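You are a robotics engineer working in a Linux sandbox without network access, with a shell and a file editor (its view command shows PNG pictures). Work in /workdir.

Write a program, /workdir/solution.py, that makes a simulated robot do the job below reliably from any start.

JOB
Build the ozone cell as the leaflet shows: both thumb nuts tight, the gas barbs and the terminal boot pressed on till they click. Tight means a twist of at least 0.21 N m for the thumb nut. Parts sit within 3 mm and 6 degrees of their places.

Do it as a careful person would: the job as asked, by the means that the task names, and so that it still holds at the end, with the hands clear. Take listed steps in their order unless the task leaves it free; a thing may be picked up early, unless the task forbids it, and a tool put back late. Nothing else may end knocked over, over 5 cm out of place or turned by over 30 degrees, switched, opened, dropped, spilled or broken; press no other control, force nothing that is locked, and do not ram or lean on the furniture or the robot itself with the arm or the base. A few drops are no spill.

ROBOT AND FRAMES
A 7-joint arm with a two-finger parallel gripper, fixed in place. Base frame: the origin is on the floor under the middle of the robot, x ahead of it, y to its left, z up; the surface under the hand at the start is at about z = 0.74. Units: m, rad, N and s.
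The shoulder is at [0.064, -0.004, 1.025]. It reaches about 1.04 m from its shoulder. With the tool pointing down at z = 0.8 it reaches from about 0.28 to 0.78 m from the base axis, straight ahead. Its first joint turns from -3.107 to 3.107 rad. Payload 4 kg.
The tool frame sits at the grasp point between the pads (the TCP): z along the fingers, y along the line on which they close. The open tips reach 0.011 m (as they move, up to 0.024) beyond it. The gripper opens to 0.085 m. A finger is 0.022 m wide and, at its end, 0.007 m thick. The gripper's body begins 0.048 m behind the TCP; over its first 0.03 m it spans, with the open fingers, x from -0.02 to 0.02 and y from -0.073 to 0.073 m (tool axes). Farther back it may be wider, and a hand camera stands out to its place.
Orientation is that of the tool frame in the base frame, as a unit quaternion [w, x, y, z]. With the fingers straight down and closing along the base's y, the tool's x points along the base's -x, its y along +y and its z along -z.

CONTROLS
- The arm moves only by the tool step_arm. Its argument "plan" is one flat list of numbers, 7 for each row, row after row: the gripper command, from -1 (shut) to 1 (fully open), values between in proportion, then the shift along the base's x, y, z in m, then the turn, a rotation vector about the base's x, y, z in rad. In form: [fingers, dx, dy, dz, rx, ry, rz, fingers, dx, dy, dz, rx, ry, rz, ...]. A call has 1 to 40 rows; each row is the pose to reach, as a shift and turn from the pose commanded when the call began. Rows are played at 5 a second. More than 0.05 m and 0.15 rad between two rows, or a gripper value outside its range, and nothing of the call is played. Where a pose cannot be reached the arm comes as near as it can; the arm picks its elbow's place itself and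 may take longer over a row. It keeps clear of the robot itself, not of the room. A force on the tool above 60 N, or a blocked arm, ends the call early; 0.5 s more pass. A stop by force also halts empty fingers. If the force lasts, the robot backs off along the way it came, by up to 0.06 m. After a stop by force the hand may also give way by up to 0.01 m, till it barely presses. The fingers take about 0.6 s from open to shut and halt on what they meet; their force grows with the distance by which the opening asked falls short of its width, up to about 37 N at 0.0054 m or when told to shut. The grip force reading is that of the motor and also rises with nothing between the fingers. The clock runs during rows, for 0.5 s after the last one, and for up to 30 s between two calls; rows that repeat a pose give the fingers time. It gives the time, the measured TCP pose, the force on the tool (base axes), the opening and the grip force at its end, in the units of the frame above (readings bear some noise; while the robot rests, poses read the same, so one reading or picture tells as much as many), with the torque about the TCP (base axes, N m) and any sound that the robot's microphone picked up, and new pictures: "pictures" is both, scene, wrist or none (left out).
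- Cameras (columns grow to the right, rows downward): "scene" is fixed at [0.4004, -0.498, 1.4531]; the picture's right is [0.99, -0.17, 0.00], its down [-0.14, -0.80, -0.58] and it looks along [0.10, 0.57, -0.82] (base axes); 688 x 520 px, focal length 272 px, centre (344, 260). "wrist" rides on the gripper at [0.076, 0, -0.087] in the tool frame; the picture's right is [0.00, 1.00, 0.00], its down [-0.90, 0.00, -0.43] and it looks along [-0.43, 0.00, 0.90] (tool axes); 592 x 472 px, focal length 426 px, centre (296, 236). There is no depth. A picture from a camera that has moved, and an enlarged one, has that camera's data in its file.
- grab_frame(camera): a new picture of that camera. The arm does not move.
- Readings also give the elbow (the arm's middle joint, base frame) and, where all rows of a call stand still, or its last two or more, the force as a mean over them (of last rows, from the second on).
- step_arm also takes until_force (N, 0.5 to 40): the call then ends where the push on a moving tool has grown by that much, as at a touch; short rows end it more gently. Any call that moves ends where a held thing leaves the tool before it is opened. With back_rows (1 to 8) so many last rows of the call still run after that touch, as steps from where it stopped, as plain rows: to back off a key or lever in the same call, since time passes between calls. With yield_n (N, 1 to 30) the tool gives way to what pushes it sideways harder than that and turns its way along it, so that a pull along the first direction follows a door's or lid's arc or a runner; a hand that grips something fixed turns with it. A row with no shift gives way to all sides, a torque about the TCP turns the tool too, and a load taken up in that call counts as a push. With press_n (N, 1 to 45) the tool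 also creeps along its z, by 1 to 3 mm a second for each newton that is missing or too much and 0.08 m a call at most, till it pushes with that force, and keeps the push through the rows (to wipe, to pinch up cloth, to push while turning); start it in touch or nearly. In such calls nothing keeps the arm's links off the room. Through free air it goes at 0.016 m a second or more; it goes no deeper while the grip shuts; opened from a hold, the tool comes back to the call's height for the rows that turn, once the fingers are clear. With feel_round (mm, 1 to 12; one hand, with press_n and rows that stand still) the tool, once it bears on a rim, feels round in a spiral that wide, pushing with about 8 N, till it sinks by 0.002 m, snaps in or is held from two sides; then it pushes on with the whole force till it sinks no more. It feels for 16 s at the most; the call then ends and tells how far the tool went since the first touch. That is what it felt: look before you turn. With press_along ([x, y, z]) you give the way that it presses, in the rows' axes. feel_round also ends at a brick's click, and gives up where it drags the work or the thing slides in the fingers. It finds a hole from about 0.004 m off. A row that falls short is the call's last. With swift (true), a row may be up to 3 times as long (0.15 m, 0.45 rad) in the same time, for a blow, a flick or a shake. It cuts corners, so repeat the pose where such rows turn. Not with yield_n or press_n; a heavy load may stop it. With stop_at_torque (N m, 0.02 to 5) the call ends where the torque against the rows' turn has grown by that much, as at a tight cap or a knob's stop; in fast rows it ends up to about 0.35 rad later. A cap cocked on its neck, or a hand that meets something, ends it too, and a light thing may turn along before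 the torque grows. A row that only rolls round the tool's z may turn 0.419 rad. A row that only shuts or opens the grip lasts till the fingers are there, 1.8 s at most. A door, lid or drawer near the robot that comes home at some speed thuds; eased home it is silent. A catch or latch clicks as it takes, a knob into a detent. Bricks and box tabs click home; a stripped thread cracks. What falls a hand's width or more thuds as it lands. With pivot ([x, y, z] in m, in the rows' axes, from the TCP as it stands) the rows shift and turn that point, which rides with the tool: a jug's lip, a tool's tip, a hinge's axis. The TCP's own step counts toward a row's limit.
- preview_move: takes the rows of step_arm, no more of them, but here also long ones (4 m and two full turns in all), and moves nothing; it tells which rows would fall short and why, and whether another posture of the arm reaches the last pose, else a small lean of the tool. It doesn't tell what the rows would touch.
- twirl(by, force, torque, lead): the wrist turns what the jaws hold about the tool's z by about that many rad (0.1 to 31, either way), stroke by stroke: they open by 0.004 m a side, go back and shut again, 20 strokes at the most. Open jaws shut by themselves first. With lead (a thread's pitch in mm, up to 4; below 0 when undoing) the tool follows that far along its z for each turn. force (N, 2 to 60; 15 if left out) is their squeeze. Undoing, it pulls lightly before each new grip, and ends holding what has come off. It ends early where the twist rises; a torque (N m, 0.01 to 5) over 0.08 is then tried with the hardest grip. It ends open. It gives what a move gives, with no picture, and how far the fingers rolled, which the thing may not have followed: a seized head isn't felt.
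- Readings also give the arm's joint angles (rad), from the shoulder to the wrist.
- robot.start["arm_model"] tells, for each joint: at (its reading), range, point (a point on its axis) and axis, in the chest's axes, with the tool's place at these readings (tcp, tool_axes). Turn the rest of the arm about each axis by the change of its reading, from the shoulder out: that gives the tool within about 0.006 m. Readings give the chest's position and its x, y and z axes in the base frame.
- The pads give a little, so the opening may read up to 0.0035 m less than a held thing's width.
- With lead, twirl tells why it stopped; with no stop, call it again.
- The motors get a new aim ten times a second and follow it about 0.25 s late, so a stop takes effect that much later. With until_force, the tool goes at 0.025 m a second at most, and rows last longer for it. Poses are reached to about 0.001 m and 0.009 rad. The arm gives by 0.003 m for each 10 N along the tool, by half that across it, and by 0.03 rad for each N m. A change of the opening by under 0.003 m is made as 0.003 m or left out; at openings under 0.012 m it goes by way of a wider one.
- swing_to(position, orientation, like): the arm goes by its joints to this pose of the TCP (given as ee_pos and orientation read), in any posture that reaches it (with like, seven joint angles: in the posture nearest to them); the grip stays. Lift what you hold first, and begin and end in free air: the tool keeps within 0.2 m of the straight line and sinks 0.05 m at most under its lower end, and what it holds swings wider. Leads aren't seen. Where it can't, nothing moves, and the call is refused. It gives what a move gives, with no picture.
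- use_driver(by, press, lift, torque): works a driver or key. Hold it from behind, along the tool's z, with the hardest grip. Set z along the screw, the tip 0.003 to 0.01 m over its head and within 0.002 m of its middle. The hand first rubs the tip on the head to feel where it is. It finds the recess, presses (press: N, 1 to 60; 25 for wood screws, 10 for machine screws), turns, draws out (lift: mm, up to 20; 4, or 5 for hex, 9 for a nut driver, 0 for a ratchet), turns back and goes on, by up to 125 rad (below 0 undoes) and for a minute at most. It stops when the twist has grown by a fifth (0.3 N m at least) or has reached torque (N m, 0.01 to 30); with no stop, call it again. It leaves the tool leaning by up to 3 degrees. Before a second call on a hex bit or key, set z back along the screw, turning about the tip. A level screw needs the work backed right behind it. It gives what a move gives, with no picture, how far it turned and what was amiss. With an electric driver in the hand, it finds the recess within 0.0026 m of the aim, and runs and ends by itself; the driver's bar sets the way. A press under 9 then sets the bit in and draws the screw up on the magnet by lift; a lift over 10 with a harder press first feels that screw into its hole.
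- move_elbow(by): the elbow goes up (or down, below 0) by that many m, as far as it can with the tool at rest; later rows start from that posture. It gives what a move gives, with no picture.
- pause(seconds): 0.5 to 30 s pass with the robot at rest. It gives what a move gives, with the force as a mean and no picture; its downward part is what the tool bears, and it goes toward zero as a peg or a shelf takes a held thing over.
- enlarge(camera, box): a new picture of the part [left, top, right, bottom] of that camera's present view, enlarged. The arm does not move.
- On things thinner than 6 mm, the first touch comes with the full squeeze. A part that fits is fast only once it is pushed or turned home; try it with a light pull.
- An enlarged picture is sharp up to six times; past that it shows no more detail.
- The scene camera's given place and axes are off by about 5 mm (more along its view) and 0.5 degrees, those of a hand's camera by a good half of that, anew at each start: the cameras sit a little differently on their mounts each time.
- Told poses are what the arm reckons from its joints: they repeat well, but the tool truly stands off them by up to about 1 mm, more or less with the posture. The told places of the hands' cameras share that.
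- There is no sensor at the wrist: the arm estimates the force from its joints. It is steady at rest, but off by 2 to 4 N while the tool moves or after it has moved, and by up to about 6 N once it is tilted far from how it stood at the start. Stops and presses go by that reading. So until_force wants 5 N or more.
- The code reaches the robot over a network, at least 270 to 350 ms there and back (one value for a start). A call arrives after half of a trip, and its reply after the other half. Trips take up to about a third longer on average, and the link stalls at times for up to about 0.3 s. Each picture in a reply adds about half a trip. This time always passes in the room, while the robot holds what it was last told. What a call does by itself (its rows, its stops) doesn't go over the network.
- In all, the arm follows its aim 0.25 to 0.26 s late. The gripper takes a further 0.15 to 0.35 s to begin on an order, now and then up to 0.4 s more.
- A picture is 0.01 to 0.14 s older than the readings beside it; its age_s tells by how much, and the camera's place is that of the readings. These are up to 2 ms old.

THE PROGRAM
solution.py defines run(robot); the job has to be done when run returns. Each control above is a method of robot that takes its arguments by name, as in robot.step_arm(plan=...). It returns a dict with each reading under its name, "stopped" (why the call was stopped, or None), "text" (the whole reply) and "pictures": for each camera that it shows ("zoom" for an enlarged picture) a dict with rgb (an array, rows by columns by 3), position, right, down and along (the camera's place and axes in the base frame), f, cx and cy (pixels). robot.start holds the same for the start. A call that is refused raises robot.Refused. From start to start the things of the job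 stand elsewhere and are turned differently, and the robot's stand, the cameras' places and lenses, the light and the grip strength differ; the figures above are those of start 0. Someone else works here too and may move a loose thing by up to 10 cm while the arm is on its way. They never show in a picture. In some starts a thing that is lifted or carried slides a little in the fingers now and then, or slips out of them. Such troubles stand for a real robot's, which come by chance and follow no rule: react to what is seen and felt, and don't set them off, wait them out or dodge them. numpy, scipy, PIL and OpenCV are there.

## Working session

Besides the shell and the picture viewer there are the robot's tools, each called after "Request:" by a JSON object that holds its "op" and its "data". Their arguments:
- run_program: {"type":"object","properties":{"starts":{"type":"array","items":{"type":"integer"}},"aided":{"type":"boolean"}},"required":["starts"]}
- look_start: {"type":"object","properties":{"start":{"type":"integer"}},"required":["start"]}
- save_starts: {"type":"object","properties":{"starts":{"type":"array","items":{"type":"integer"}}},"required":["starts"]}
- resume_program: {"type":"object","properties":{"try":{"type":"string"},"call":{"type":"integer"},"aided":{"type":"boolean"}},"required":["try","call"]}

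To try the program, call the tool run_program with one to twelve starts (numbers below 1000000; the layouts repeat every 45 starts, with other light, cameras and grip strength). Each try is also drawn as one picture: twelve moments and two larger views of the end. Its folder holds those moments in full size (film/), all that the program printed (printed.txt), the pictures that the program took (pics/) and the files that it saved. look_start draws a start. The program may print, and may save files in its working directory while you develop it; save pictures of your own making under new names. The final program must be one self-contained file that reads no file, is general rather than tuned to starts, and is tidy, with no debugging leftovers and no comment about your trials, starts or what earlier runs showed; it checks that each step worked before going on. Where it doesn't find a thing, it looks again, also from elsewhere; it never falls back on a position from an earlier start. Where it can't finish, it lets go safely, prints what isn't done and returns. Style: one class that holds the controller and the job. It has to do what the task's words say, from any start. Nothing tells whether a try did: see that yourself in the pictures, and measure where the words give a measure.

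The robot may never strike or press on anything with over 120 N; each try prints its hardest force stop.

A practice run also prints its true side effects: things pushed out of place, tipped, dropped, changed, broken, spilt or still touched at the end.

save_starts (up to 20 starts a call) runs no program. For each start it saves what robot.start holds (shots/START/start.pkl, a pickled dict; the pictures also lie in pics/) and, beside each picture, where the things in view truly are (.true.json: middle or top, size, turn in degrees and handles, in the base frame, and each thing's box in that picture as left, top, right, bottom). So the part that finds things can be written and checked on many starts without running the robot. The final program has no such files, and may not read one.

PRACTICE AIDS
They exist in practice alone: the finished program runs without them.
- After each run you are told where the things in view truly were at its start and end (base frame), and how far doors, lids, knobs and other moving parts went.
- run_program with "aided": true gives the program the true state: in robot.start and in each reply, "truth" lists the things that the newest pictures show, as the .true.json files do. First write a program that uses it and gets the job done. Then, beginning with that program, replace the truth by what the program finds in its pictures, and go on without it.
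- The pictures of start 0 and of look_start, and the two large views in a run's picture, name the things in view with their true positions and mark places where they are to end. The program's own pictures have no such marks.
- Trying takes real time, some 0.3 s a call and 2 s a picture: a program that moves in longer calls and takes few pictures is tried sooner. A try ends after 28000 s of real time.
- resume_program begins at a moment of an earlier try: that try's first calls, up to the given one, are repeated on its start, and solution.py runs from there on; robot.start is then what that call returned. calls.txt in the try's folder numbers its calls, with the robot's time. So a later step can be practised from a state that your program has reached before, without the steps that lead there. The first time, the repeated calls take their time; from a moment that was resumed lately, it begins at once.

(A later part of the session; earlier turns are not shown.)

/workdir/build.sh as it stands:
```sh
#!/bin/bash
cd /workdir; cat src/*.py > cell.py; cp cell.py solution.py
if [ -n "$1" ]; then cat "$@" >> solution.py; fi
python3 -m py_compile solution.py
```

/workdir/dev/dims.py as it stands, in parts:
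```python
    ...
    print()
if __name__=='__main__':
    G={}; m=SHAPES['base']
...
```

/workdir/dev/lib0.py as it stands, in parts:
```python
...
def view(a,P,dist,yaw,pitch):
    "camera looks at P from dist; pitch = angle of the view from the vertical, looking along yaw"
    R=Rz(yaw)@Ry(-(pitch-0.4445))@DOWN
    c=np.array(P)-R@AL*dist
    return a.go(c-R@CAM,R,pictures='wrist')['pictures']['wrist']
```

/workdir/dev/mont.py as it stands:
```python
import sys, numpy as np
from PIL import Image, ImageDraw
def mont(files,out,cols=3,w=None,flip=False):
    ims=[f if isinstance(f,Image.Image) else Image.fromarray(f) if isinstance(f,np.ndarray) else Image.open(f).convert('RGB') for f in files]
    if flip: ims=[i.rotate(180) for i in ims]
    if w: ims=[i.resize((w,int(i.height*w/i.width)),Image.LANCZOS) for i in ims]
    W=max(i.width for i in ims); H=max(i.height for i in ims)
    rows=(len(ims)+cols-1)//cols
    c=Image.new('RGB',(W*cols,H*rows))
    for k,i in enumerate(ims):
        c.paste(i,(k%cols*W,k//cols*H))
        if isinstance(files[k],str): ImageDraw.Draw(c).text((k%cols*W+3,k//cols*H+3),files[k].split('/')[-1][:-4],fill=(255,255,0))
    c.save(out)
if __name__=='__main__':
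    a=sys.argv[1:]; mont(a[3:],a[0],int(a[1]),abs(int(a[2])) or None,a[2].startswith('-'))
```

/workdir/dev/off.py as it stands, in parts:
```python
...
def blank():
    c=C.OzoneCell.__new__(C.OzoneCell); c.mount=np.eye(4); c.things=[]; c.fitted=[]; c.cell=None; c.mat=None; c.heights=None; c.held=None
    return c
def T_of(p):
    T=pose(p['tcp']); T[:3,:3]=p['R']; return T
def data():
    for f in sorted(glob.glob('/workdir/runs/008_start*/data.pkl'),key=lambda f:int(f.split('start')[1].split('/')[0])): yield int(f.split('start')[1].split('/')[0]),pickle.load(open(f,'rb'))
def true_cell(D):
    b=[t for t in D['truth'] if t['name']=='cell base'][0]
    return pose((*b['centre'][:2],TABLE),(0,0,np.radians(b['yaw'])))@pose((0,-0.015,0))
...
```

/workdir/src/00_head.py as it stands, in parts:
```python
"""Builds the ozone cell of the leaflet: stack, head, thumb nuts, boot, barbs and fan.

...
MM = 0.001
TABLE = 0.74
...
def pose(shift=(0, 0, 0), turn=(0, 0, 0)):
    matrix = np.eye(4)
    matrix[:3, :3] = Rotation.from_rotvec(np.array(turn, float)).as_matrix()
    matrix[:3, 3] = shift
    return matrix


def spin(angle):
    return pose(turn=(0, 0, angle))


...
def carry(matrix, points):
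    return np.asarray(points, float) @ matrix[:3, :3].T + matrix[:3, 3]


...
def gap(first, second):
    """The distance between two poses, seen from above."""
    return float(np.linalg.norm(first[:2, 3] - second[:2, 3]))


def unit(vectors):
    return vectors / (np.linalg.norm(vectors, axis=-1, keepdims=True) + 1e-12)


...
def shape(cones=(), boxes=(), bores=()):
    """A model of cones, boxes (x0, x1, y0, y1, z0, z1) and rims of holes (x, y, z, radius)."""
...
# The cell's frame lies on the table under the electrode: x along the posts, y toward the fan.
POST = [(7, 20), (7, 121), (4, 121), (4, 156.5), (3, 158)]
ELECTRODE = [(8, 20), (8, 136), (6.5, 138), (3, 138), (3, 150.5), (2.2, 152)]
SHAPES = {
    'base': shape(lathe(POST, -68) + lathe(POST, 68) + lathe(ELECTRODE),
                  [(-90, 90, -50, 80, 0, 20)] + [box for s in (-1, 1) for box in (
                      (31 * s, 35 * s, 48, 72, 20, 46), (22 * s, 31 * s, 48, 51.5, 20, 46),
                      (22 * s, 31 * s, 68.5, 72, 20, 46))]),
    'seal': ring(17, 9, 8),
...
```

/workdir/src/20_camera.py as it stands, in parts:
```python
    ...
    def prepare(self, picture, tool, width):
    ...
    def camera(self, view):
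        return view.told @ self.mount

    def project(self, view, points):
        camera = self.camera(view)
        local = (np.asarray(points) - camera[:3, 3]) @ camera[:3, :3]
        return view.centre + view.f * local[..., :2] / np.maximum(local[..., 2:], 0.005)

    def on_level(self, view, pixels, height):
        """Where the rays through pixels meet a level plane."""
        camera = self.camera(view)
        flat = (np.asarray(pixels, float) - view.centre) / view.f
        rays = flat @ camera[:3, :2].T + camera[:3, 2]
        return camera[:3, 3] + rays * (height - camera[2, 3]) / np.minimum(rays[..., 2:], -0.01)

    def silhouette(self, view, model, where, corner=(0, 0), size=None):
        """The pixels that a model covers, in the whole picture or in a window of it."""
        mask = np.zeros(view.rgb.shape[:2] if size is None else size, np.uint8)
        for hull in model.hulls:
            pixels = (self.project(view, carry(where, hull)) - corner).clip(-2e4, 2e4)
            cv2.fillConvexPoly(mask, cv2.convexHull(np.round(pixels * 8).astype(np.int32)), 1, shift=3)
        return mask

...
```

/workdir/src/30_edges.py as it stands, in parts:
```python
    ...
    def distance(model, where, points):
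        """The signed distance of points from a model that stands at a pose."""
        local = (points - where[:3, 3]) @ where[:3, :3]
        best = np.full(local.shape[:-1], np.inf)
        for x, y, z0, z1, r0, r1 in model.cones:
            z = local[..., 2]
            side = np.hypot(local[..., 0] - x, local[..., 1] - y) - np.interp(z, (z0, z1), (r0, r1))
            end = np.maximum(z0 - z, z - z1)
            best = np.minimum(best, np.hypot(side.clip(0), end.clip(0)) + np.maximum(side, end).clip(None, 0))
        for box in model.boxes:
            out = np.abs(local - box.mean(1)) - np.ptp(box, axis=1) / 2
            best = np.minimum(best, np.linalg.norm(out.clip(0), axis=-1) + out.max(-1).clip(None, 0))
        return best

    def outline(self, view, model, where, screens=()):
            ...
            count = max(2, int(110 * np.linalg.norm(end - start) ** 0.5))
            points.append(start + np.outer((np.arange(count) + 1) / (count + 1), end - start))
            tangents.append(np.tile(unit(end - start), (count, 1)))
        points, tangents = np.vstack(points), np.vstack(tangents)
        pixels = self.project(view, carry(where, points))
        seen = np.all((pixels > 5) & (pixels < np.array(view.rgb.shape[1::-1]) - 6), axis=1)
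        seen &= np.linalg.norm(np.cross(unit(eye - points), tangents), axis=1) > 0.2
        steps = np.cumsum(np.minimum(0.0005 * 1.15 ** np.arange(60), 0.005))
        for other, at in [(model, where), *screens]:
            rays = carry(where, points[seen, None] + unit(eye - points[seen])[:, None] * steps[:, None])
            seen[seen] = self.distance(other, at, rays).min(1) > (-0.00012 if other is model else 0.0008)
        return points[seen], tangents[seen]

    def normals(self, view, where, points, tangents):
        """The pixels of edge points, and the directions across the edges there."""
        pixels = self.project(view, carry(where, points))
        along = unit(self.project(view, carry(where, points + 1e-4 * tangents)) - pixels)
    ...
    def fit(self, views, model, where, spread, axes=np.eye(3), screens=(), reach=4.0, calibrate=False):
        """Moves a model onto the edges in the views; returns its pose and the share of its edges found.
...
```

View /tmp/a.png

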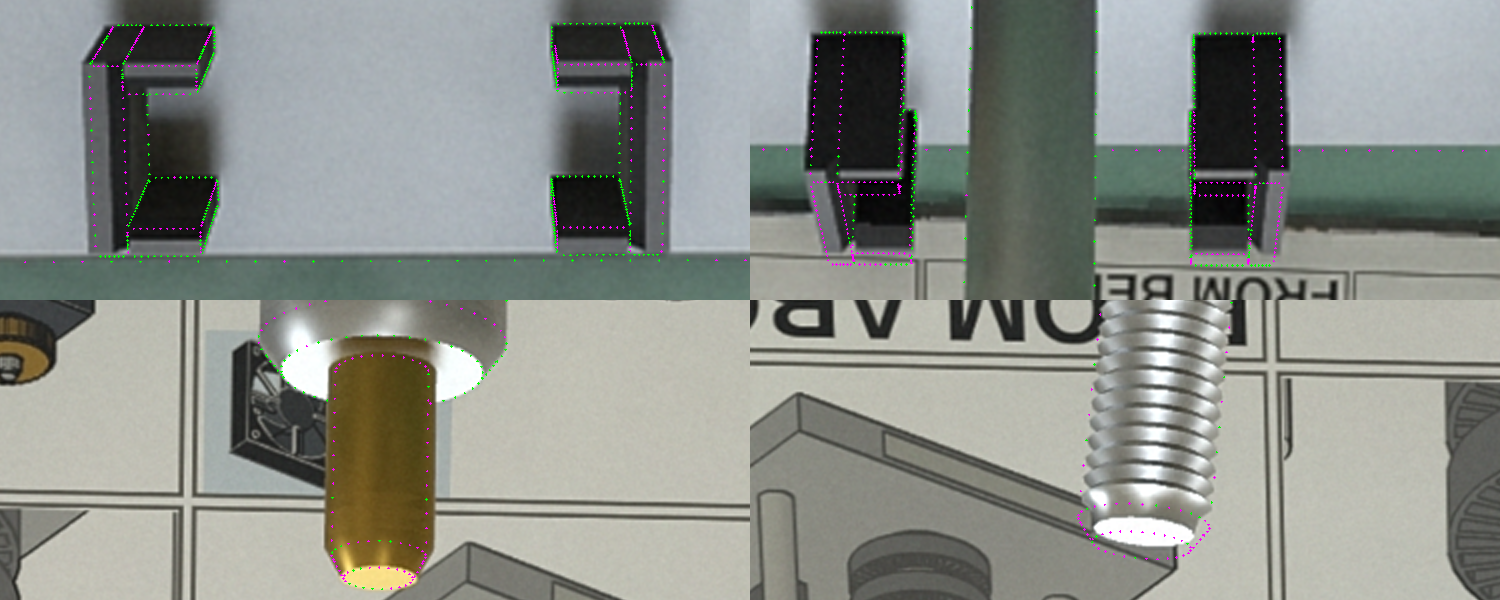

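```bash
cd /workdir; python3 - <<'EOF'
import re
p='src/00_head.py'; s=open(p).read()
s=s.replace("POST = [(7, 20), (7, 121), (4, 121), (4, 156.5), (3, 158)]","POST = [(6.95, 20), (6.95, 121), (3.85, 121), (3.85, 156.3), (3, 157.4)]")
s=s.replace("ELECTRODE = [(8, 20), (8, 136), (6.5, 138), (3, 138), (3, 150.5), (2.2, 152)]","ELECTRODE = [(8, 20), (8, 136), (6.5, 138), (3.4, 138), (3.4, 149.7), (2.4, 152)]")
s=s.replace("""[(-90, 90, -50, 80, 0, 20)] + [box for s in (-1, 1) for box in (
                      (31 * s, 35 * s, 48, 72, 20, 46), (22 * s, 31 * s, 48, 51.5, 20, 46),
                      (22 * s, 31 * s, 68.5, 72, 20, 46))]),""","""[(-89.5, 89.5, -49.5, 79.5, 0, 20)] + [box for s in (-1, 1) for box in (
                      (31 * s, 36 * s, 48, 72, 20, 44), (22 * s, 31 * s, 48, 51.7, 20, 44),
                      (22 * s, 31 * s, 68.3, 72, 20, 44))]),""")
s+='''

# How each thing may rest on the table, and how many turns about the vertical then look the same.
# A thing that lies on its side points its lower end along x.
ON_SIDE = (0, -np.pi / 2, 0)
ROUND = 24
RESTS = {(kind, 'upright'): (np.eye(4), ROUND) for kind in ('seal', 'tube', 'disc', 'spacer', 'nut', 'boot')}
RESTS.update({(kind, 'upright'): (np.eye(4), 2) for kind in ('head', 'fan', 'block')})
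RESTS.update({('base', 'upright'): (np.eye(4), 1),
              ('barb', 'lying'): (pose((0.020, 0, 0.008), ON_SIDE), 1),
              ('boot', 'lying'): (pose((0.014, 0, 0.010), ON_SIDE), 1),
              ('tube', 'lying'): (pose((0.042, 0, 0.012), ON_SIDE), 2),
              ('fan', 'lying'): (pose((0.030, 0, 0.0075), ON_SIDE) @ spin(np.pi / 2), 4)})

# The least and most redness, blueness and brightness of each thing: logarithms, relative to the mat.
COLOURS = {
    'seal': ((0.55, -0.12, -1.3), (2.5, 0.5, 0.4)),
    'boot': ((0.5, -1.8, -1.0), (1.6, -0.12, 0.6)),
    'nut': ((0.12, -1.4, -1.0), (0.62, 0.12, 1.2)),
    'block': ((0.25, -0.7, -0.6), (0.7, 0.05, 0.8)),
    'disc': ((0.08, 0.02, -2.5), (0.34, 0.34, -0.25)),
    'fan': ((0.05, 0.0, -2.5), (0.34, 0.32, -0.08)),
    'spacer': ((0.08, -0.02, -0.2), (0.32, 0.28, 1.2)),
    'tube': ((0.08, -0.12, -0.6), (0.34, 0.2, 1.0)),
    'barb': ((0.06, -0.05, -0.8), (0.34, 0.28, 1.0)),
    'head': ((0.08, 0.1, -0.8), (0.3, 0.38, 0.5)),
    'base': ((0.1, 0.04, -0.7), (0.32, 0.28, 0.8)),
}
'''
open(p,'w').write(s)
p='src/30_edges.py'; s=open(p).read()
old=s[s.index("        for other, at in [(model, where), *screens]:"):s.index("        return points[seen], tangents[seen]")]
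s=s.replace(old,"""        for other, at in [(model, where), *screens]:
            doubt = seen.copy()
            if other is not model:
                u, v = np.round(pixels[seen]).astype(int).T
                doubt[seen] = cv2.dilate(self.silhouette(view, other, at), np.ones((7, 7)))[v, u] > 0
            rays = carry(where, points[doubt, None] + unit(eye - points[doubt])[:, None] * steps[:, None])
            seen[doubt] = self.distance(other, at, rays).min(1) > (-0.00012 if other is model else 0.0008)
""")
s=s.replace("""        local = (points - where[:3, 3]) @ where[:3, :3]
        best = np.full(local.shape[:-1], np.inf)
        for x, y, z0, z1, r0, r1 in model.cones:
            z = local[..., 2]
            side = np.hypot(local[..., 0] - x, local[..., 1] - y) - np.interp(z, (z0, z1), (r0, r1))
            end = np.maximum(z0 - z, z - z1)
            best = np.minimum(best, np.hypot(side.clip(0), end.clip(0)) + np.maximum(side, end).clip(None, 0))
        for box in model.boxes:
            out = np.abs(local - box.mean(1)) - np.ptp(box, axis=1) / 2
            best = np.minimum(best, np.linalg.norm(out.clip(0), axis=-1) + out.max(-1).clip(None, 0))
        return best
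""","""        x, y, z = np.moveaxis((points - where[:3, 3]) @ where[:3, :3], -1, 0).astype(np.float32, order='C')
        solids = [(np.sqrt((x - x0) ** 2 + (y - y0) ** 2) - r0 - (r1 - r0) * ((z - z0) / (z1 - z0)).clip(0, 1),
                   np.maximum(z0 - z, z - z1)) for x0, y0, z0, z1, r0, r1 in model.cones.tolist()]
        solids += [[np.maximum(low - value, value - high) for value, (low, high) in zip((x, y, z), box)]
                   for box in model.boxes.tolist()]
        return np.min([np.sqrt(sum(out.clip(0) ** 2 for out in solid)) + np.max(solid, axis=0).clip(None, 0)
                       for solid in solids], axis=0)
""")
open(p,'w').write(s)
EOF
cat > src/40_find.py <<'EOF'

    # ------------------------------------------------------------------ finding things on the mat

    def segment(self, view):
        """Sets the view's colours relative to the mat, and its masks of the mat and of the hand."""
        logs = np.log(cv2.GaussianBlur(view.rgb.astype(np.float32), (0, 0), 0.8) + 8)
        tint = logs[..., [0, 2, 1]] - logs[..., 1:2] * np.float32([1, 1, 0])
        red, blue = tint[..., 0], tint[..., 1]
        green = (red < -0.1) & (red + blue < -0.17) & (blue > red - 0.12) & (blue < 0.05)
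        view.tint = tint - (np.median(tint[green], axis=0) if green.mean() > 0.02 else np.float32([-0.22, -0.16, 5]))
        red, blue = view.tint[..., 0], view.tint[..., 1]
        view.hidden = cv2.dilate(sum(self.silhouette(view, *screen) for screen in view.screens), np.ones((15, 15))) > 0
        view.mat = (0.8 * red + 0.6 * blue < 0.125) & (np.abs(0.6 * red - 0.8 * blue) < 0.13) & ~view.hidden

    @staticmethod
    def blobs(view):
        """The contours of patches that aren't mat, as a whole and split up by their colours."""
        red, blue, light = np.moveaxis(view.tint, 2, 0)
        other = ~view.mat & ~view.hidden
        grey = other & (red < 0.36) & (blue > red - 0.27)
        masks = (other, other & ~grey, other & (red > 0.62), grey, grey & (light < -0.35), grey & (light > -0.1),
                 cv2.morphologyEx(grey.astype(np.uint8), cv2.MORPH_OPEN, np.ones((17, 17))))
        for mask in masks:
            mask = cv2.morphologyEx(mask.astype(np.uint8), cv2.MORPH_CLOSE, np.ones((3, 3)))
            contours, family = cv2.findContours(mask, cv2.RETR_CCOMP, cv2.CHAIN_APPROX_NONE)
            yield from (one for k, one in enumerate(contours) if family[0, k, 3] < 0 and cv2.contourArea(one) > 60)

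    @staticmethod
    def thing(kind, rest, stand):
        """A thing at rest; its stand is the level frame under its middle."""
        return SimpleNamespace(kind=kind, rest=rest, stand=stand, pose=stand @ RESTS[kind, rest][0], score=0.0, range=1.0)

    def guesses(self, view, contour):
        """The things whose colour and silhouette suit a patch."""
        left, top, wide, high = cv2.boundingRect(contour)
        corner, size = (left - wide // 2, top - high // 2), (2 * high, 2 * wide)
        patch = cv2.drawContours(np.zeros(size, np.uint8), [contour - corner], 0, 1, -1)
        v, u = np.add(np.nonzero(patch), np.array(corner)[::-1, None])
        colour = np.median(view.tint[v, u][~view.mat[v, u]], axis=0)
        for (kind, rest), (_, fold) in RESTS.items():
            model = SHAPES[kind]
            if np.any(colour < COLOURS[kind][0]) or np.any(colour > COLOURS[kind][1]):
                continue
            height = TABLE + carry(RESTS[kind, rest][0], model.hulls[-1 if kind != 'base' else -7]).mean(0)[2]
            _, sides, slant = cv2.minAreaRect(np.float32(self.on_level(view, contour[:, 0], height)[:, :2] / MM))
            if not 0.4 < np.hypot(*sides) * MM / (2 * model.radius) < 1.7:
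                continue
            aim, tried = self.on_level(view, (u.mean(), v.mean()), height), []
            step = 10 if (kind, rest) == ('fan', 'upright') else 90
            for yaw in np.radians(slant + np.arange(0, 360 / fold, 360 if fold == ROUND else step)):
                stand = pose((*aim[:2], TABLE), (0, 0, yaw))
                for _ in range(3):
                    guess = self.thing(kind, rest, stand)
                    drawn = self.silhouette(view, model, guess.pose, corner, size)
                    mass = cv2.moments(drawn)
                    middle = np.array([mass['m10'], mass['m01']]) / max(mass['m00'], 1) + corner
                    stand = pose(aim - self.on_level(view, middle, height)) @ stand
                guess.score = (drawn & patch).sum() / (drawn | patch).sum()
                tried.append(guess)
            tried.sort(key=lambda one: -one.score)
            yield from (one for one in tried[:2] if one.score > max(0.62, tried[0].score - 0.15))

    def settle(self, view, thing, reach=4.0):
        """The thing, fitted to the view as it rests, with a score for how well it fits."""
        model, (resting, fold) = SHAPES[thing.kind], RESTS[thing.kind, thing.rest]
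        spread = (0.004, 0.004, 0.0005, 0, 0, 0 if fold == ROUND else 0.1)
        where, support = self.fit([view], model, thing.pose, spread, reach=reach)
        fitted = self.thing(thing.kind, thing.rest, where @ np.linalg.inv(resting))
        fitted.score = support + thing.score
        fitted.range = np.linalg.norm(self.camera(view)[:3, 3] - where[:3, 3])
        return fitted

    def overlap(self, first, second):
        """Whether two things can't both be there."""
        return any(self.distance(SHAPES[a.kind], a.pose, carry(b.pose, SHAPES[b.kind].middle)[None])[0] < 0.004
                   for a, b in ((first, second), (second, first))) or gap(first.stand, second.stand) < 0.012

    def spot(self, view):
        """The things that a view shows on the mat."""
        self.segment(view)
        guesses = sorted((one for contour in self.blobs(view) for one in self.guesses(view, contour)),
                         key=lambda one: -one.score)
        tried, fits = [], []
        for guess in guesses:
            if any(guess.kind == one.kind and np.abs(guess.pose - one.pose).max() < 0.1
                   and gap(guess.stand, one.stand) < 0.003 for one in tried):
                continue
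            tried.append(guess)
            inside = self.silhouette(view, SHAPES[guess.kind], guess.pose)
            around = cv2.dilate(inside, np.ones((11, 11))) > cv2.dilate(inside, np.ones((5, 5)))
            if view.mat[around].mean() > 0.5:
                fits.append(self.settle(view, guess))
        found = []
        for one in sorted(fits, key=lambda one: -one.score):
            if one.score > 1.1 and not any(self.overlap(one, other) for other in found):
                found.append(one)
        return found
EOF
./build.sh; cat > dev/t_det.py <<'EOF'
from off import *
import time,os
NAME={'cell base':'base','tube seal':'seal','ceramic tube':'tube','cooling disc':'disc','cell spacer':'spacer','cell head':'head','cell fan':'fan','thumb nut':'nut','gas barb':'barb'}
def draw(c,v,found):
    im=v.rgb.copy(); im[v.hidden]//=2
    for t in found:
        m=c.silhouette(v,SHAPES[t.kind],t.pose); cs,_=cv2.findContours(m,0,1); cv2.drawContours(im,cs,-1,(255,0,255),1)
        u=c.project(v,t.stand[:3,3]); cv2.putText(im,f'{t.kind}{"L" if t.rest=="lying" else ""} {t.score:.2f}',(int(u[0])-20,int(u[1])-12),0,.45,(255,255,0),1,cv2.LINE_AA)
    return im
def calibrated(s,D):
    c=blank(); f=f'/tmp/mount{s}.npy'
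    if not os.path.exists(f):
        V=[c.prepare(p,T_of(p),0.085) for p in D['base']]; T=true_cell(D)
        for reach in (12,6,3): T,sup=c.fit(V,SHAPES['base'],T,[.004,.004,.0003,.001,.001,.03],reach=reach,calibrate=True)
        np.save(f,c.mount); print('cal',sup)
    c.mount=np.load(f); return c
if __name__=='__main__':
  for s,D in data():
    if len(sys.argv)>1 and str(s) not in sys.argv[1:]: continue
    c=calibrated(s,D) if os.environ.get('CAL') else blank(); t0=time.time(); A=[]; ims=[]
    for k,p in enumerate(D['survey']):
        v=c.prepare(p,T_of(p),0.085); f=c.spot(v); ims.append(draw(c,v,f)); A+=f
    cl=[]
    for t in sorted(A,key=lambda t:-t.score):
        for g in cl:
            if gap(g[0].stand,t.stand)<0.02: g.append(t); break
        else: cl.append([t])
    print(s,round(time.time()-t0,1),' '.join(f"{g[0].kind}{'L'*(g[0].rest=='lying')}:{g[0].score:.2f}x{len(g)}"+''.join('!'+t.kind+t.rest[0] for t in g if (t.kind,t.rest)!=(g[0].kind,g[0].rest)) for g in sorted(cl,key=lambda g:g[0].kind)))
    mont(ims[1:],f'/tmp/det{s}.png',3,500)
EOF
cd dev; python3 t_det.py
```

```text
1 4.1 barbL:1.37x2 barbL:1.36x1 base:1.69x2 base:1.21x2 block:1.44x4 bootL:1.68x3 disc:1.80x5!fanu disc:1.79x4!fanu disc:1.79x3 disc:1.73x2 disc:1.73x2 disc:1.14x1 fan:1.75x3 fanL:1.27x1 head:1.68x3!fanu nut:1.64x3 nut:1.59x4 seal:1.80x4 seal:1.78x4 spacer:1.82x5 spacer:1.79x3 spacer:1.79x4 spacer:1.77x5 tube:1.77x2
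2 5.0 barbL:1.31x2 barbL:1.28x1 barbL:1.25x1 barbL:1.22x2 barbL:1.19x1 base:1.62x2 base:1.11x1 block:1.35x3 bootL:1.61x4 disc:1.59x4 disc:1.58x3 disc:1.53x4 disc:1.52x4!fanu!fanu disc:1.51x6!fanu!fanu fan:1.58x2 head:1.63x2 nut:1.63x4 nut:1.62x2 nut:1.20x2 seal:1.67x5 seal:1.62x3 spacer:1.77x3 spacer:1.76x2 spacer:1.75x2 spacer:1.73x5!nutu
4 4.8 barbL:1.36x3 barbL:1.32x2 barbL:1.23x1 base:1.67x2 base:1.14x2 block:1.44x3 bootL:1.74x3 disc:1.66x6!fanu!fanu disc:1.63x6!fanu!fanu disc:1.61x2 disc:1.61x3 disc:1.57x4!fanu fan:1.63x2 head:1.72x4 nut:1.69x4 nut:1.65x4 seal:1.79x4 seal:1.79x4 spacer:1.81x5 spacer:1.77x2 spacer:1.77x2 spacer:1.76x4 tube:1.63x2 tubeL:1.15x1
5 3.8 barbL:1.41x2 barbL:1.33x1 barbL:1.22x2 barbL:1.11x1 base:1.79x2 base:1.22x2 block:1.51x4 bootL:1.71x2 disc:1.76x4!fanu disc:1.74x3 disc:1.72x4 disc:1.70x5!fanu!fanu disc:1.69x2 fan:1.77x2 head:1.78x4 nut:1.72x3 nut:1.70x2 seal:1.85x2 seal:1.83x3 spacer:1.85x3 spacer:1.84x4 spacer:1.83x2 spacer:1.77x4 tube:1.82x4 tubeL:1.25x1
8 4.9 barbL:1.46x3 barbL:1.26x3 barbL:1.12x1 base:1.72x2 base:1.19x1 block:1.53x4 bootL:1.67x3 disc:1.71x5!fanu disc:1.70x5!fanu disc:1.68x4 disc:1.67x6!fanu!fanu disc:1.64x3 fan:1.73x1 head:1.73x2 nut:1.61x3 nut:1.55x5 seal:1.85x5 seal:1.72x3 spacer:1.80x2 spacer:1.76x4 spacer:1.76x3 spacer:1.76x2 tube:1.75x3
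12 4.2 barbL:1.41x2 barbL:1.28x1 base:1.80x2 base:1.19x2 block:1.53x4 disc:1.76x3 disc:1.71x5!fanu disc:1.65x4!fanu disc:1.64x2 disc:1.59x3 fan:1.78x3 fanL:1.27x1 fan:1.19x1 head:1.71x2 nut:1.66x3 nut:1.64x4 nut:1.25x3 seal:1.83x4 seal:1.76x3 spacer:1.74x3 spacer:1.73x4 spacer:1.71x4 spacer:1.70x5 tube:1.74x2
15 4.8 barbL:1.47x2 barbL:1.32x2 base:1.70x4 base:1.19x2 block:1.52x4 bootL:1.52x2 disc:1.72x4!fanu disc:1.69x4 disc:1.69x5!fanu disc:1.67x2 disc:1.65x2 fan:1.66x2 head:1.65x3 nut:1.64x3 nut:1.59x4 seal:1.83x4 seal:1.71x4 spacer:1.76x2 spacer:1.75x3 spacer:1.73x4 spacer:1.69x2 tube:1.78x2
17 5.1 barbL:1.44x3 barbL:1.43x1 base:1.73x3 base:1.23x3 base:1.13x1 block:1.53x4 bootL:1.68x4 disc:1.70x4 disc:1.69x6!fanu!fanu disc:1.67x4 disc:1.65x3 disc:1.60x3 fan:1.74x4!barbl fan:1.17x1 fan:1.15x1 fan:1.15x1 head:1.76x3 nut:1.77x4 nut:1.65x3 seal:1.88x4 seal:1.86x4 spacer:1.84x3 spacer:1.84x2 spacer:1.78x3 spacer:1.75x3 spacer:1.12x1 tube:1.81x2
```

```bash
cd /workdir && ls -la . src dev runs | head -100 && cat build.sh && nproc && free -g
```

```text
.:
total 100
drwxr-xr-x  9 agent agent  4096 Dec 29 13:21 .
drwxr-xr-x 22 root  root   4096 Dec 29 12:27 ..
drwxr-xr-x  2 agent agent  4096 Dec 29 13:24 __pycache__
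-rwxr-xr-x  1 agent agent   155 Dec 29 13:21 build.sh
-rw-r--r--  1 agent agent 25349 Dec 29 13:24 cell.py
drwxr-xr-x  2 agent agent  4096 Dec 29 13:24 dev
drwxr-xr-x  2 agent agent  4096 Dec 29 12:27 pics
drwxr-xr-x 16 agent agent  4096 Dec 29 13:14 runs
drwxr-xr-x 22 agent agent  4096 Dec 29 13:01 shots
-rw-r--r--  1 agent agent 25349 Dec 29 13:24 solution.py
drwxr-xr-x  2 agent agent  4096 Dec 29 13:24 src
drwxr-xr-x  3 agent agent  4096 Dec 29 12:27 start0

dev:
total 36
drwxr-xr-x 2 agent agent 4096 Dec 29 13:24 .
drwxr-xr-x 9 agent agent 4096 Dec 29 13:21 ..
-rw-r--r-- 1 agent agent 2202 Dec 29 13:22 dims.py
-rw-r--r-- 1 agent agent 2054 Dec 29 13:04 lib0.py
-rw-r--r-- 1 agent agent 3538 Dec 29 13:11 lib1.py
-rw-r--r-- 1 agent agent  841 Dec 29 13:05 mont.py
-rw-r--r-- 1 agent agent 1658 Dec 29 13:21 off.py
-rw-r--r-- 1 agent agent  691 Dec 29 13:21 t_cal.py
-rw-r--r-- 1 agent agent 1738 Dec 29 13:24 t_det.py

runs:
total 64
drwxr-xr-x 16 agent agent 4096 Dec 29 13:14 .
drwxr-xr-x  9 agent agent 4096 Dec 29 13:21 ..
drwxr-xr-x  4 agent agent 4096 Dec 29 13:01 002_start0
drwxr-xr-x  4 agent agent 4096 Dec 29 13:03 003_start0
drwxr-xr-x  4 agent agent 4096 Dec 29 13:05 004_start0
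drwxr-xr-x  4 agent agent 4096 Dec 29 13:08 005_start3
drwxr-xr-x  4 agent agent 4096 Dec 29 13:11 006_start0
drwxr-xr-x  4 agent agent 4096 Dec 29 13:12 007_start1
drwxr-xr-x  4 agent agent 4096 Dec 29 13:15 008_start1
drwxr-xr-x  4 agent agent 4096 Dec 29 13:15 008_start12
drwxr-xr-x  4 agent agent 4096 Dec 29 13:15 008_start15
drwxr-xr-x  4 agent agent 4096 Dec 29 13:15 008_start17
drwxr-xr-x  4 agent agent 4096 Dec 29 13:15 008_start2
drwxr-xr-x  4 agent agent 4096 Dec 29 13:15 008_start4
drwxr-xr-x  4 agent agent 4096 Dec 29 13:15 008_start5
drwxr-xr-x  4 agent agent 4096 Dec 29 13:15 008_start8

src:
total 44
drwxr-xr-x 2 agent agent  4096 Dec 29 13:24 .
drwxr-xr-x 9 agent agent  4096 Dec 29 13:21 ..
-rw-r--r-- 1 agent agent  5501 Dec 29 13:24 00_head.py
-rw-r--r-- 1 agent agent    57 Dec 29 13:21 10_init.py
-rw-r--r-- 1 agent agent  3818 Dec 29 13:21 20_camera.py
-rw-r--r-- 1 agent agent 10019 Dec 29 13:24 30_edges.py
-rw-r--r-- 1 agent agent  5954 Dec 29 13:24 40_find.py
#!/bin/bash
cd /workdir; cat src/*.py > cell.py; cp cell.py solution.py
if [ -n "$1" ]; then cat "$@" >> solution.py; fi
python3 -m py_compile solution.py
2
               total        used        free      shared  buff/cache   available
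Mem:               3           0           3           0           0           3
Swap:              0           0           0
```

```bash
cd /workdir && cat src/00_head.py src/10_init.py src/20_camera.py
```

```text
"""Builds the ozone cell of the leaflet: stack, head, thumb nuts, boot, barbs and fan.

Every part has a simple solid model. Parts are found by colour and outline in the hand camera's
pictures, and located by fitting the model's edges. The same models keep the hand clear of things.
Poses are 4 x 4 matrices in the base frame; model sizes are in mm, everything else is in m and rad.
"""
from types import SimpleNamespace

import cv2
import numpy as np
from scipy.spatial.transform import Rotation

MM = 0.001
TABLE = 0.74
SHOULDER = np.array([0.06, 0.0, 1.025])
UPPER_ARM, FOREARM, HAND = 0.4208, 0.3143, 0.3096
JOINT_LIMITS = np.array([3.05, 2.2, 3.05, 2.53, 3.05, 2.04, 3.05])
OPEN = 0.085


def pose(shift=(0, 0, 0), turn=(0, 0, 0)):
    matrix = np.eye(4)
    matrix[:3, :3] = Rotation.from_rotvec(np.array(turn, float)).as_matrix()
    matrix[:3, 3] = shift
    return matrix


def spin(angle):
    return pose(turn=(0, 0, angle))


def lifted(matrix, height):
    return pose((0, 0, height)) @ matrix


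def carry(matrix, points):
    return np.asarray(points, float) @ matrix[:3, :3].T + matrix[:3, 3]


def turn_between(start, end):
    return Rotation.from_matrix(end[:3, :3] @ start[:3, :3].T).as_rotvec()


def gap(first, second):
    """The distance between two poses, seen from above."""
    return float(np.linalg.norm(first[:2, 3] - second[:2, 3]))


def unit(vectors):
    return vectors / (np.linalg.norm(vectors, axis=-1, keepdims=True) + 1e-12)


def lathe(profile, x=0, y=0):
    """The cones (x, y, z0, z1, r0, r1) of a turned profile of (radius, height) corners."""
    return [(x, y, z0, z1, r0, r1) for (r0, z0), (r1, z1) in zip(profile, profile[1:]) if z1 > z0]


def shape(cones=(), boxes=(), bores=()):
    """A model of cones, boxes (x0, x1, y0, y1, z0, z1) and rims of holes (x, y, z, radius)."""
    cones, bores = np.reshape(cones, (-1, 6)) * MM, np.reshape(bores, (-1, 4)) * MM
    boxes = np.sort(np.reshape(boxes, (-1, 3, 2)), axis=2) * MM
    angles = np.linspace(0, 2 * np.pi, 20, endpoint=False)
    hulls = [np.array([(x + r * np.cos(a), y + r * np.sin(a), z) for z, r in ((z0, r0), (z1, r1)) for a in angles])
             for x, y, z0, z1, r0, r1 in cones]
    hulls += [np.array([(x, y, z) for x in box[0] for y in box[1] for z in box[2]]) for box in boxes]
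    corners = np.vstack(hulls)
    middle = (corners.min(0) + corners.max(0)) / 2
    return SimpleNamespace(cones=cones, boxes=boxes, bores=bores, hulls=hulls, corners=corners, middle=middle,
                           radius=np.linalg.norm(corners - middle, axis=1).max())


def ring(outer, inner, height):
    return shape(lathe([(outer, 0), (outer, height)]), bores=[(0, 0, 0, inner), (0, 0, height, inner)])


# The cell's frame lies on the table under the electrode: x along the posts, y toward the fan.
POST = [(6.95, 20), (6.95, 121), (3.85, 121), (3.85, 156.3), (3, 157.4)]
ELECTRODE = [(8, 20), (8, 136), (6.5, 138), (3.4, 138), (3.4, 149.7), (2.4, 152)]
SHAPES = {
    'base': shape(lathe(POST, -68) + lathe(POST, 68) + lathe(ELECTRODE),
                  [(-89.5, 89.5, -49.5, 79.5, 0, 20)] + [box for s in (-1, 1) for box in (
                      (31 * s, 36 * s, 48, 72, 20, 44), (22 * s, 31 * s, 48, 51.7, 20, 44),
                      (22 * s, 31 * s, 68.3, 72, 20, 44))]),
    'seal': ring(17, 9, 8),
    'tube': ring(12, 9, 84),
    'disc': ring(28, 13, 10),
    'spacer': ring(19, 13, 8),
    'nut': ring(15, 4.3, 14),
    'head': shape(lathe([(10, 16), (10, 21)], -34) + lathe([(10, 16), (10, 21)], 34), [(-86, 86, -22, 22, 0, 16)],
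                  [(0, 0, 16, 9), (-68, 0, 16, 4.8), (68, 0, 16, 4.8), (-34, 0, 21, 5.5), (34, 0, 21, 5.5)]),
    'barb': shape(lathe([(2.7, 0), (4, 1.5), (4, 12), (8, 12), (8, 22), (3.5, 22), (3.5, 25), (4.5, 25), (3.5, 30),
                         (4.5, 30), (3.5, 35), (4.5, 35), (3.4, 40)])),
    'boot': shape(lathe([(10, 0), (10, 21), (5.7, 28)]), bores=[(0, 0, 0, 5)]),
    'fan': shape(boxes=[(-30, 30, -7.5, 7.5, 0, 60)]),
    'block': shape(boxes=[(-90, 90, -26, 26, 0, 24)]),
}


# How each thing may rest on the table, and how many turns about the vertical then look the same.
# A thing that lies on its side points its lower end along x.
ON_SIDE = (0, -np.pi / 2, 0)
ROUND = 24
RESTS = {(kind, 'upright'): (np.eye(4), ROUND) for kind in ('seal', 'tube', 'disc', 'spacer', 'nut', 'boot')}
RESTS.update({(kind, 'upright'): (np.eye(4), 2) for kind in ('head', 'fan', 'block')})
RESTS.update({('base', 'upright'): (np.eye(4), 1),
              ('barb', 'lying'): (pose((0.020, 0, 0.008), ON_SIDE), 1),
              ('boot', 'lying'): (pose((0.014, 0, 0.010), ON_SIDE), 1),
              ('tube', 'lying'): (pose((0.042, 0, 0.012), ON_SIDE), 2),
              ('fan', 'lying'): (pose((0.030, 0, 0.0075), ON_SIDE) @ spin(np.pi / 2), 4)})

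# The least and most redness, blueness and brightness of each thing: logarithms, relative to the mat.
COLOURS = {
    'seal': ((0.55, -0.12, -1.3), (2.5, 0.5, 0.4)),
    'boot': ((0.5, -1.8, -1.0), (1.6, -0.12, 0.6)),
    'nut': ((0.12, -1.4, -1.0), (0.62, 0.12, 1.2)),
    'block': ((0.25, -0.7, -0.6), (0.7, 0.05, 0.8)),
    'disc': ((0.08, 0.02, -2.5), (0.34, 0.34, -0.25)),
    'fan': ((0.05, 0.0, -2.5), (0.34, 0.32, -0.08)),
    'spacer': ((0.08, -0.02, -0.2), (0.32, 0.28, 1.2)),
    'tube': ((0.08, -0.12, -0.6), (0.34, 0.2, 1.0)),
    'barb': ((0.06, -0.05, -0.8), (0.34, 0.28, 1.0)),
    'head': ((0.08, 0.1, -0.8), (0.3, 0.38, 0.5)),
    'base': ((0.1, 0.04, -0.7), (0.32, 0.28, 0.8)),
}


class OzoneCell:
    """The controller and the job."""

    # ------------------------------------------------------------------ the hand camera

    def look(self, at=None, size=0.0):
        """A new picture of the hand camera: all of it, or enlarged about a point to show a given size."""
        if at is None:
            picture = self.robot.grab_frame(camera='wrist')['pictures']['wrist']
        else:
            lens = SimpleNamespace(**{**vars(self.lens), 'told': self.tool @ self.lens.told})
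            depth = np.linalg.norm(self.camera(lens)[:3, 3] - at)
            half = lens.size / 2 * np.clip(size * lens.f / depth / lens.size[1], 0.25, 0.9)
            middle = np.clip(self.project(lens, at), half, lens.size - half)
            box = [int(value) for value in np.r_[middle - half, middle + half]]
            picture = self.robot.enlarge(camera='wrist', box=box)['pictures']['zoom']
        return self.prepare(picture, self.tool, self.width)

    @staticmethod
    def told_pose(picture):
        told = pose(picture['position'])
        told[:3, :3] = Rotation.from_matrix(np.c_[picture['right'], picture['down'], picture['along']]).as_matrix()
        return told

    def prepare(self, picture, tool, width):
        rgb = np.asarray(picture['rgb'])
        smooth = cv2.GaussianBlur(rgb.astype(np.float32), (0, 0), 0.7)
        smooth -= 0.5 * smooth.mean(2, keepdims=True)
        grain = np.median(np.linalg.norm(smooth[:, 2:] - smooth[:, :-2], axis=2))
        return SimpleNamespace(rgb=rgb, smooth=smooth, grain=max(1.2, 1.2 * grain), maps=None, f=picture['f'],
                               centre=np.array([picture['cx'], picture['cy']]) - 0.5, told=self.told_pose(picture),
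                               screens=[(self.hand_shape(width), tool)])

    def camera(self, view):
        return view.told @ self.mount

    def project(self, view, points):
        camera = self.camera(view)
        local = (np.asarray(points) - camera[:3, 3]) @ camera[:3, :3]
        return view.centre + view.f * local[..., :2] / np.maximum(local[..., 2:], 0.005)

    def on_level(self, view, pixels, height):
        """Where the rays through pixels meet a level plane."""
        camera = self.camera(view)
        flat = (np.asarray(pixels, float) - view.centre) / view.f
        rays = flat @ camera[:3, :2].T + camera[:3, 2]
        return camera[:3, 3] + rays * (height - camera[2, 3]) / np.minimum(rays[..., 2:], -0.01)

    def silhouette(self, view, model, where, corner=(0, 0), size=None):
        """The pixels that a model covers, in the whole picture or in a window of it."""
        mask = np.zeros(view.rgb.shape[:2] if size is None else size, np.uint8)
        for hull in model.hulls:
            pixels = (self.project(view, carry(where, hull)) - corner).clip(-2e4, 2e4)
            cv2.fillConvexPoly(mask, cv2.convexHull(np.round(pixels * 8).astype(np.int32)), 1, shift=3)
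        return mask

    @staticmethod
    def tip_reach(width):
        """How far the fingertips stand beyond the tool's frame at an opening."""
        return float(np.interp(width, (0.015, 0.038, 0.056, 0.07, 0.085), (0.024, 0.0226, 0.02, 0.0162, 0.011)))

    def hand_shape(self, width):
        """The fingers at an opening, with the hand's body, its cameras and the wrist."""
        jaw, tip = width / 2 / MM, self.tip_reach(width) / MM
        boxes = [box for s in (-1, 1) for box in (
            (-11, 11, s * jaw, s * (jaw + 7.3), tip - 38, tip), (-11, 11, s * jaw, s * (jaw + 12), tip - 38, tip - 14),
            (-17, 17, s * jaw, s * (jaw + 30), tip - 62, tip - 36))]
        boxes += [(-20, 20, -max(jaw + 31, 64), max(jaw + 31, 64), -100, -48), (-54, -30, -20, 20, -140, -85),
                  (35, 80, -10, 10, -135, -105), (40, 90, -48, 48, -182, -140)]
        return shape(lathe([(47, -360), (47, -150), (40, -150), (40, -80)]), boxes)
```

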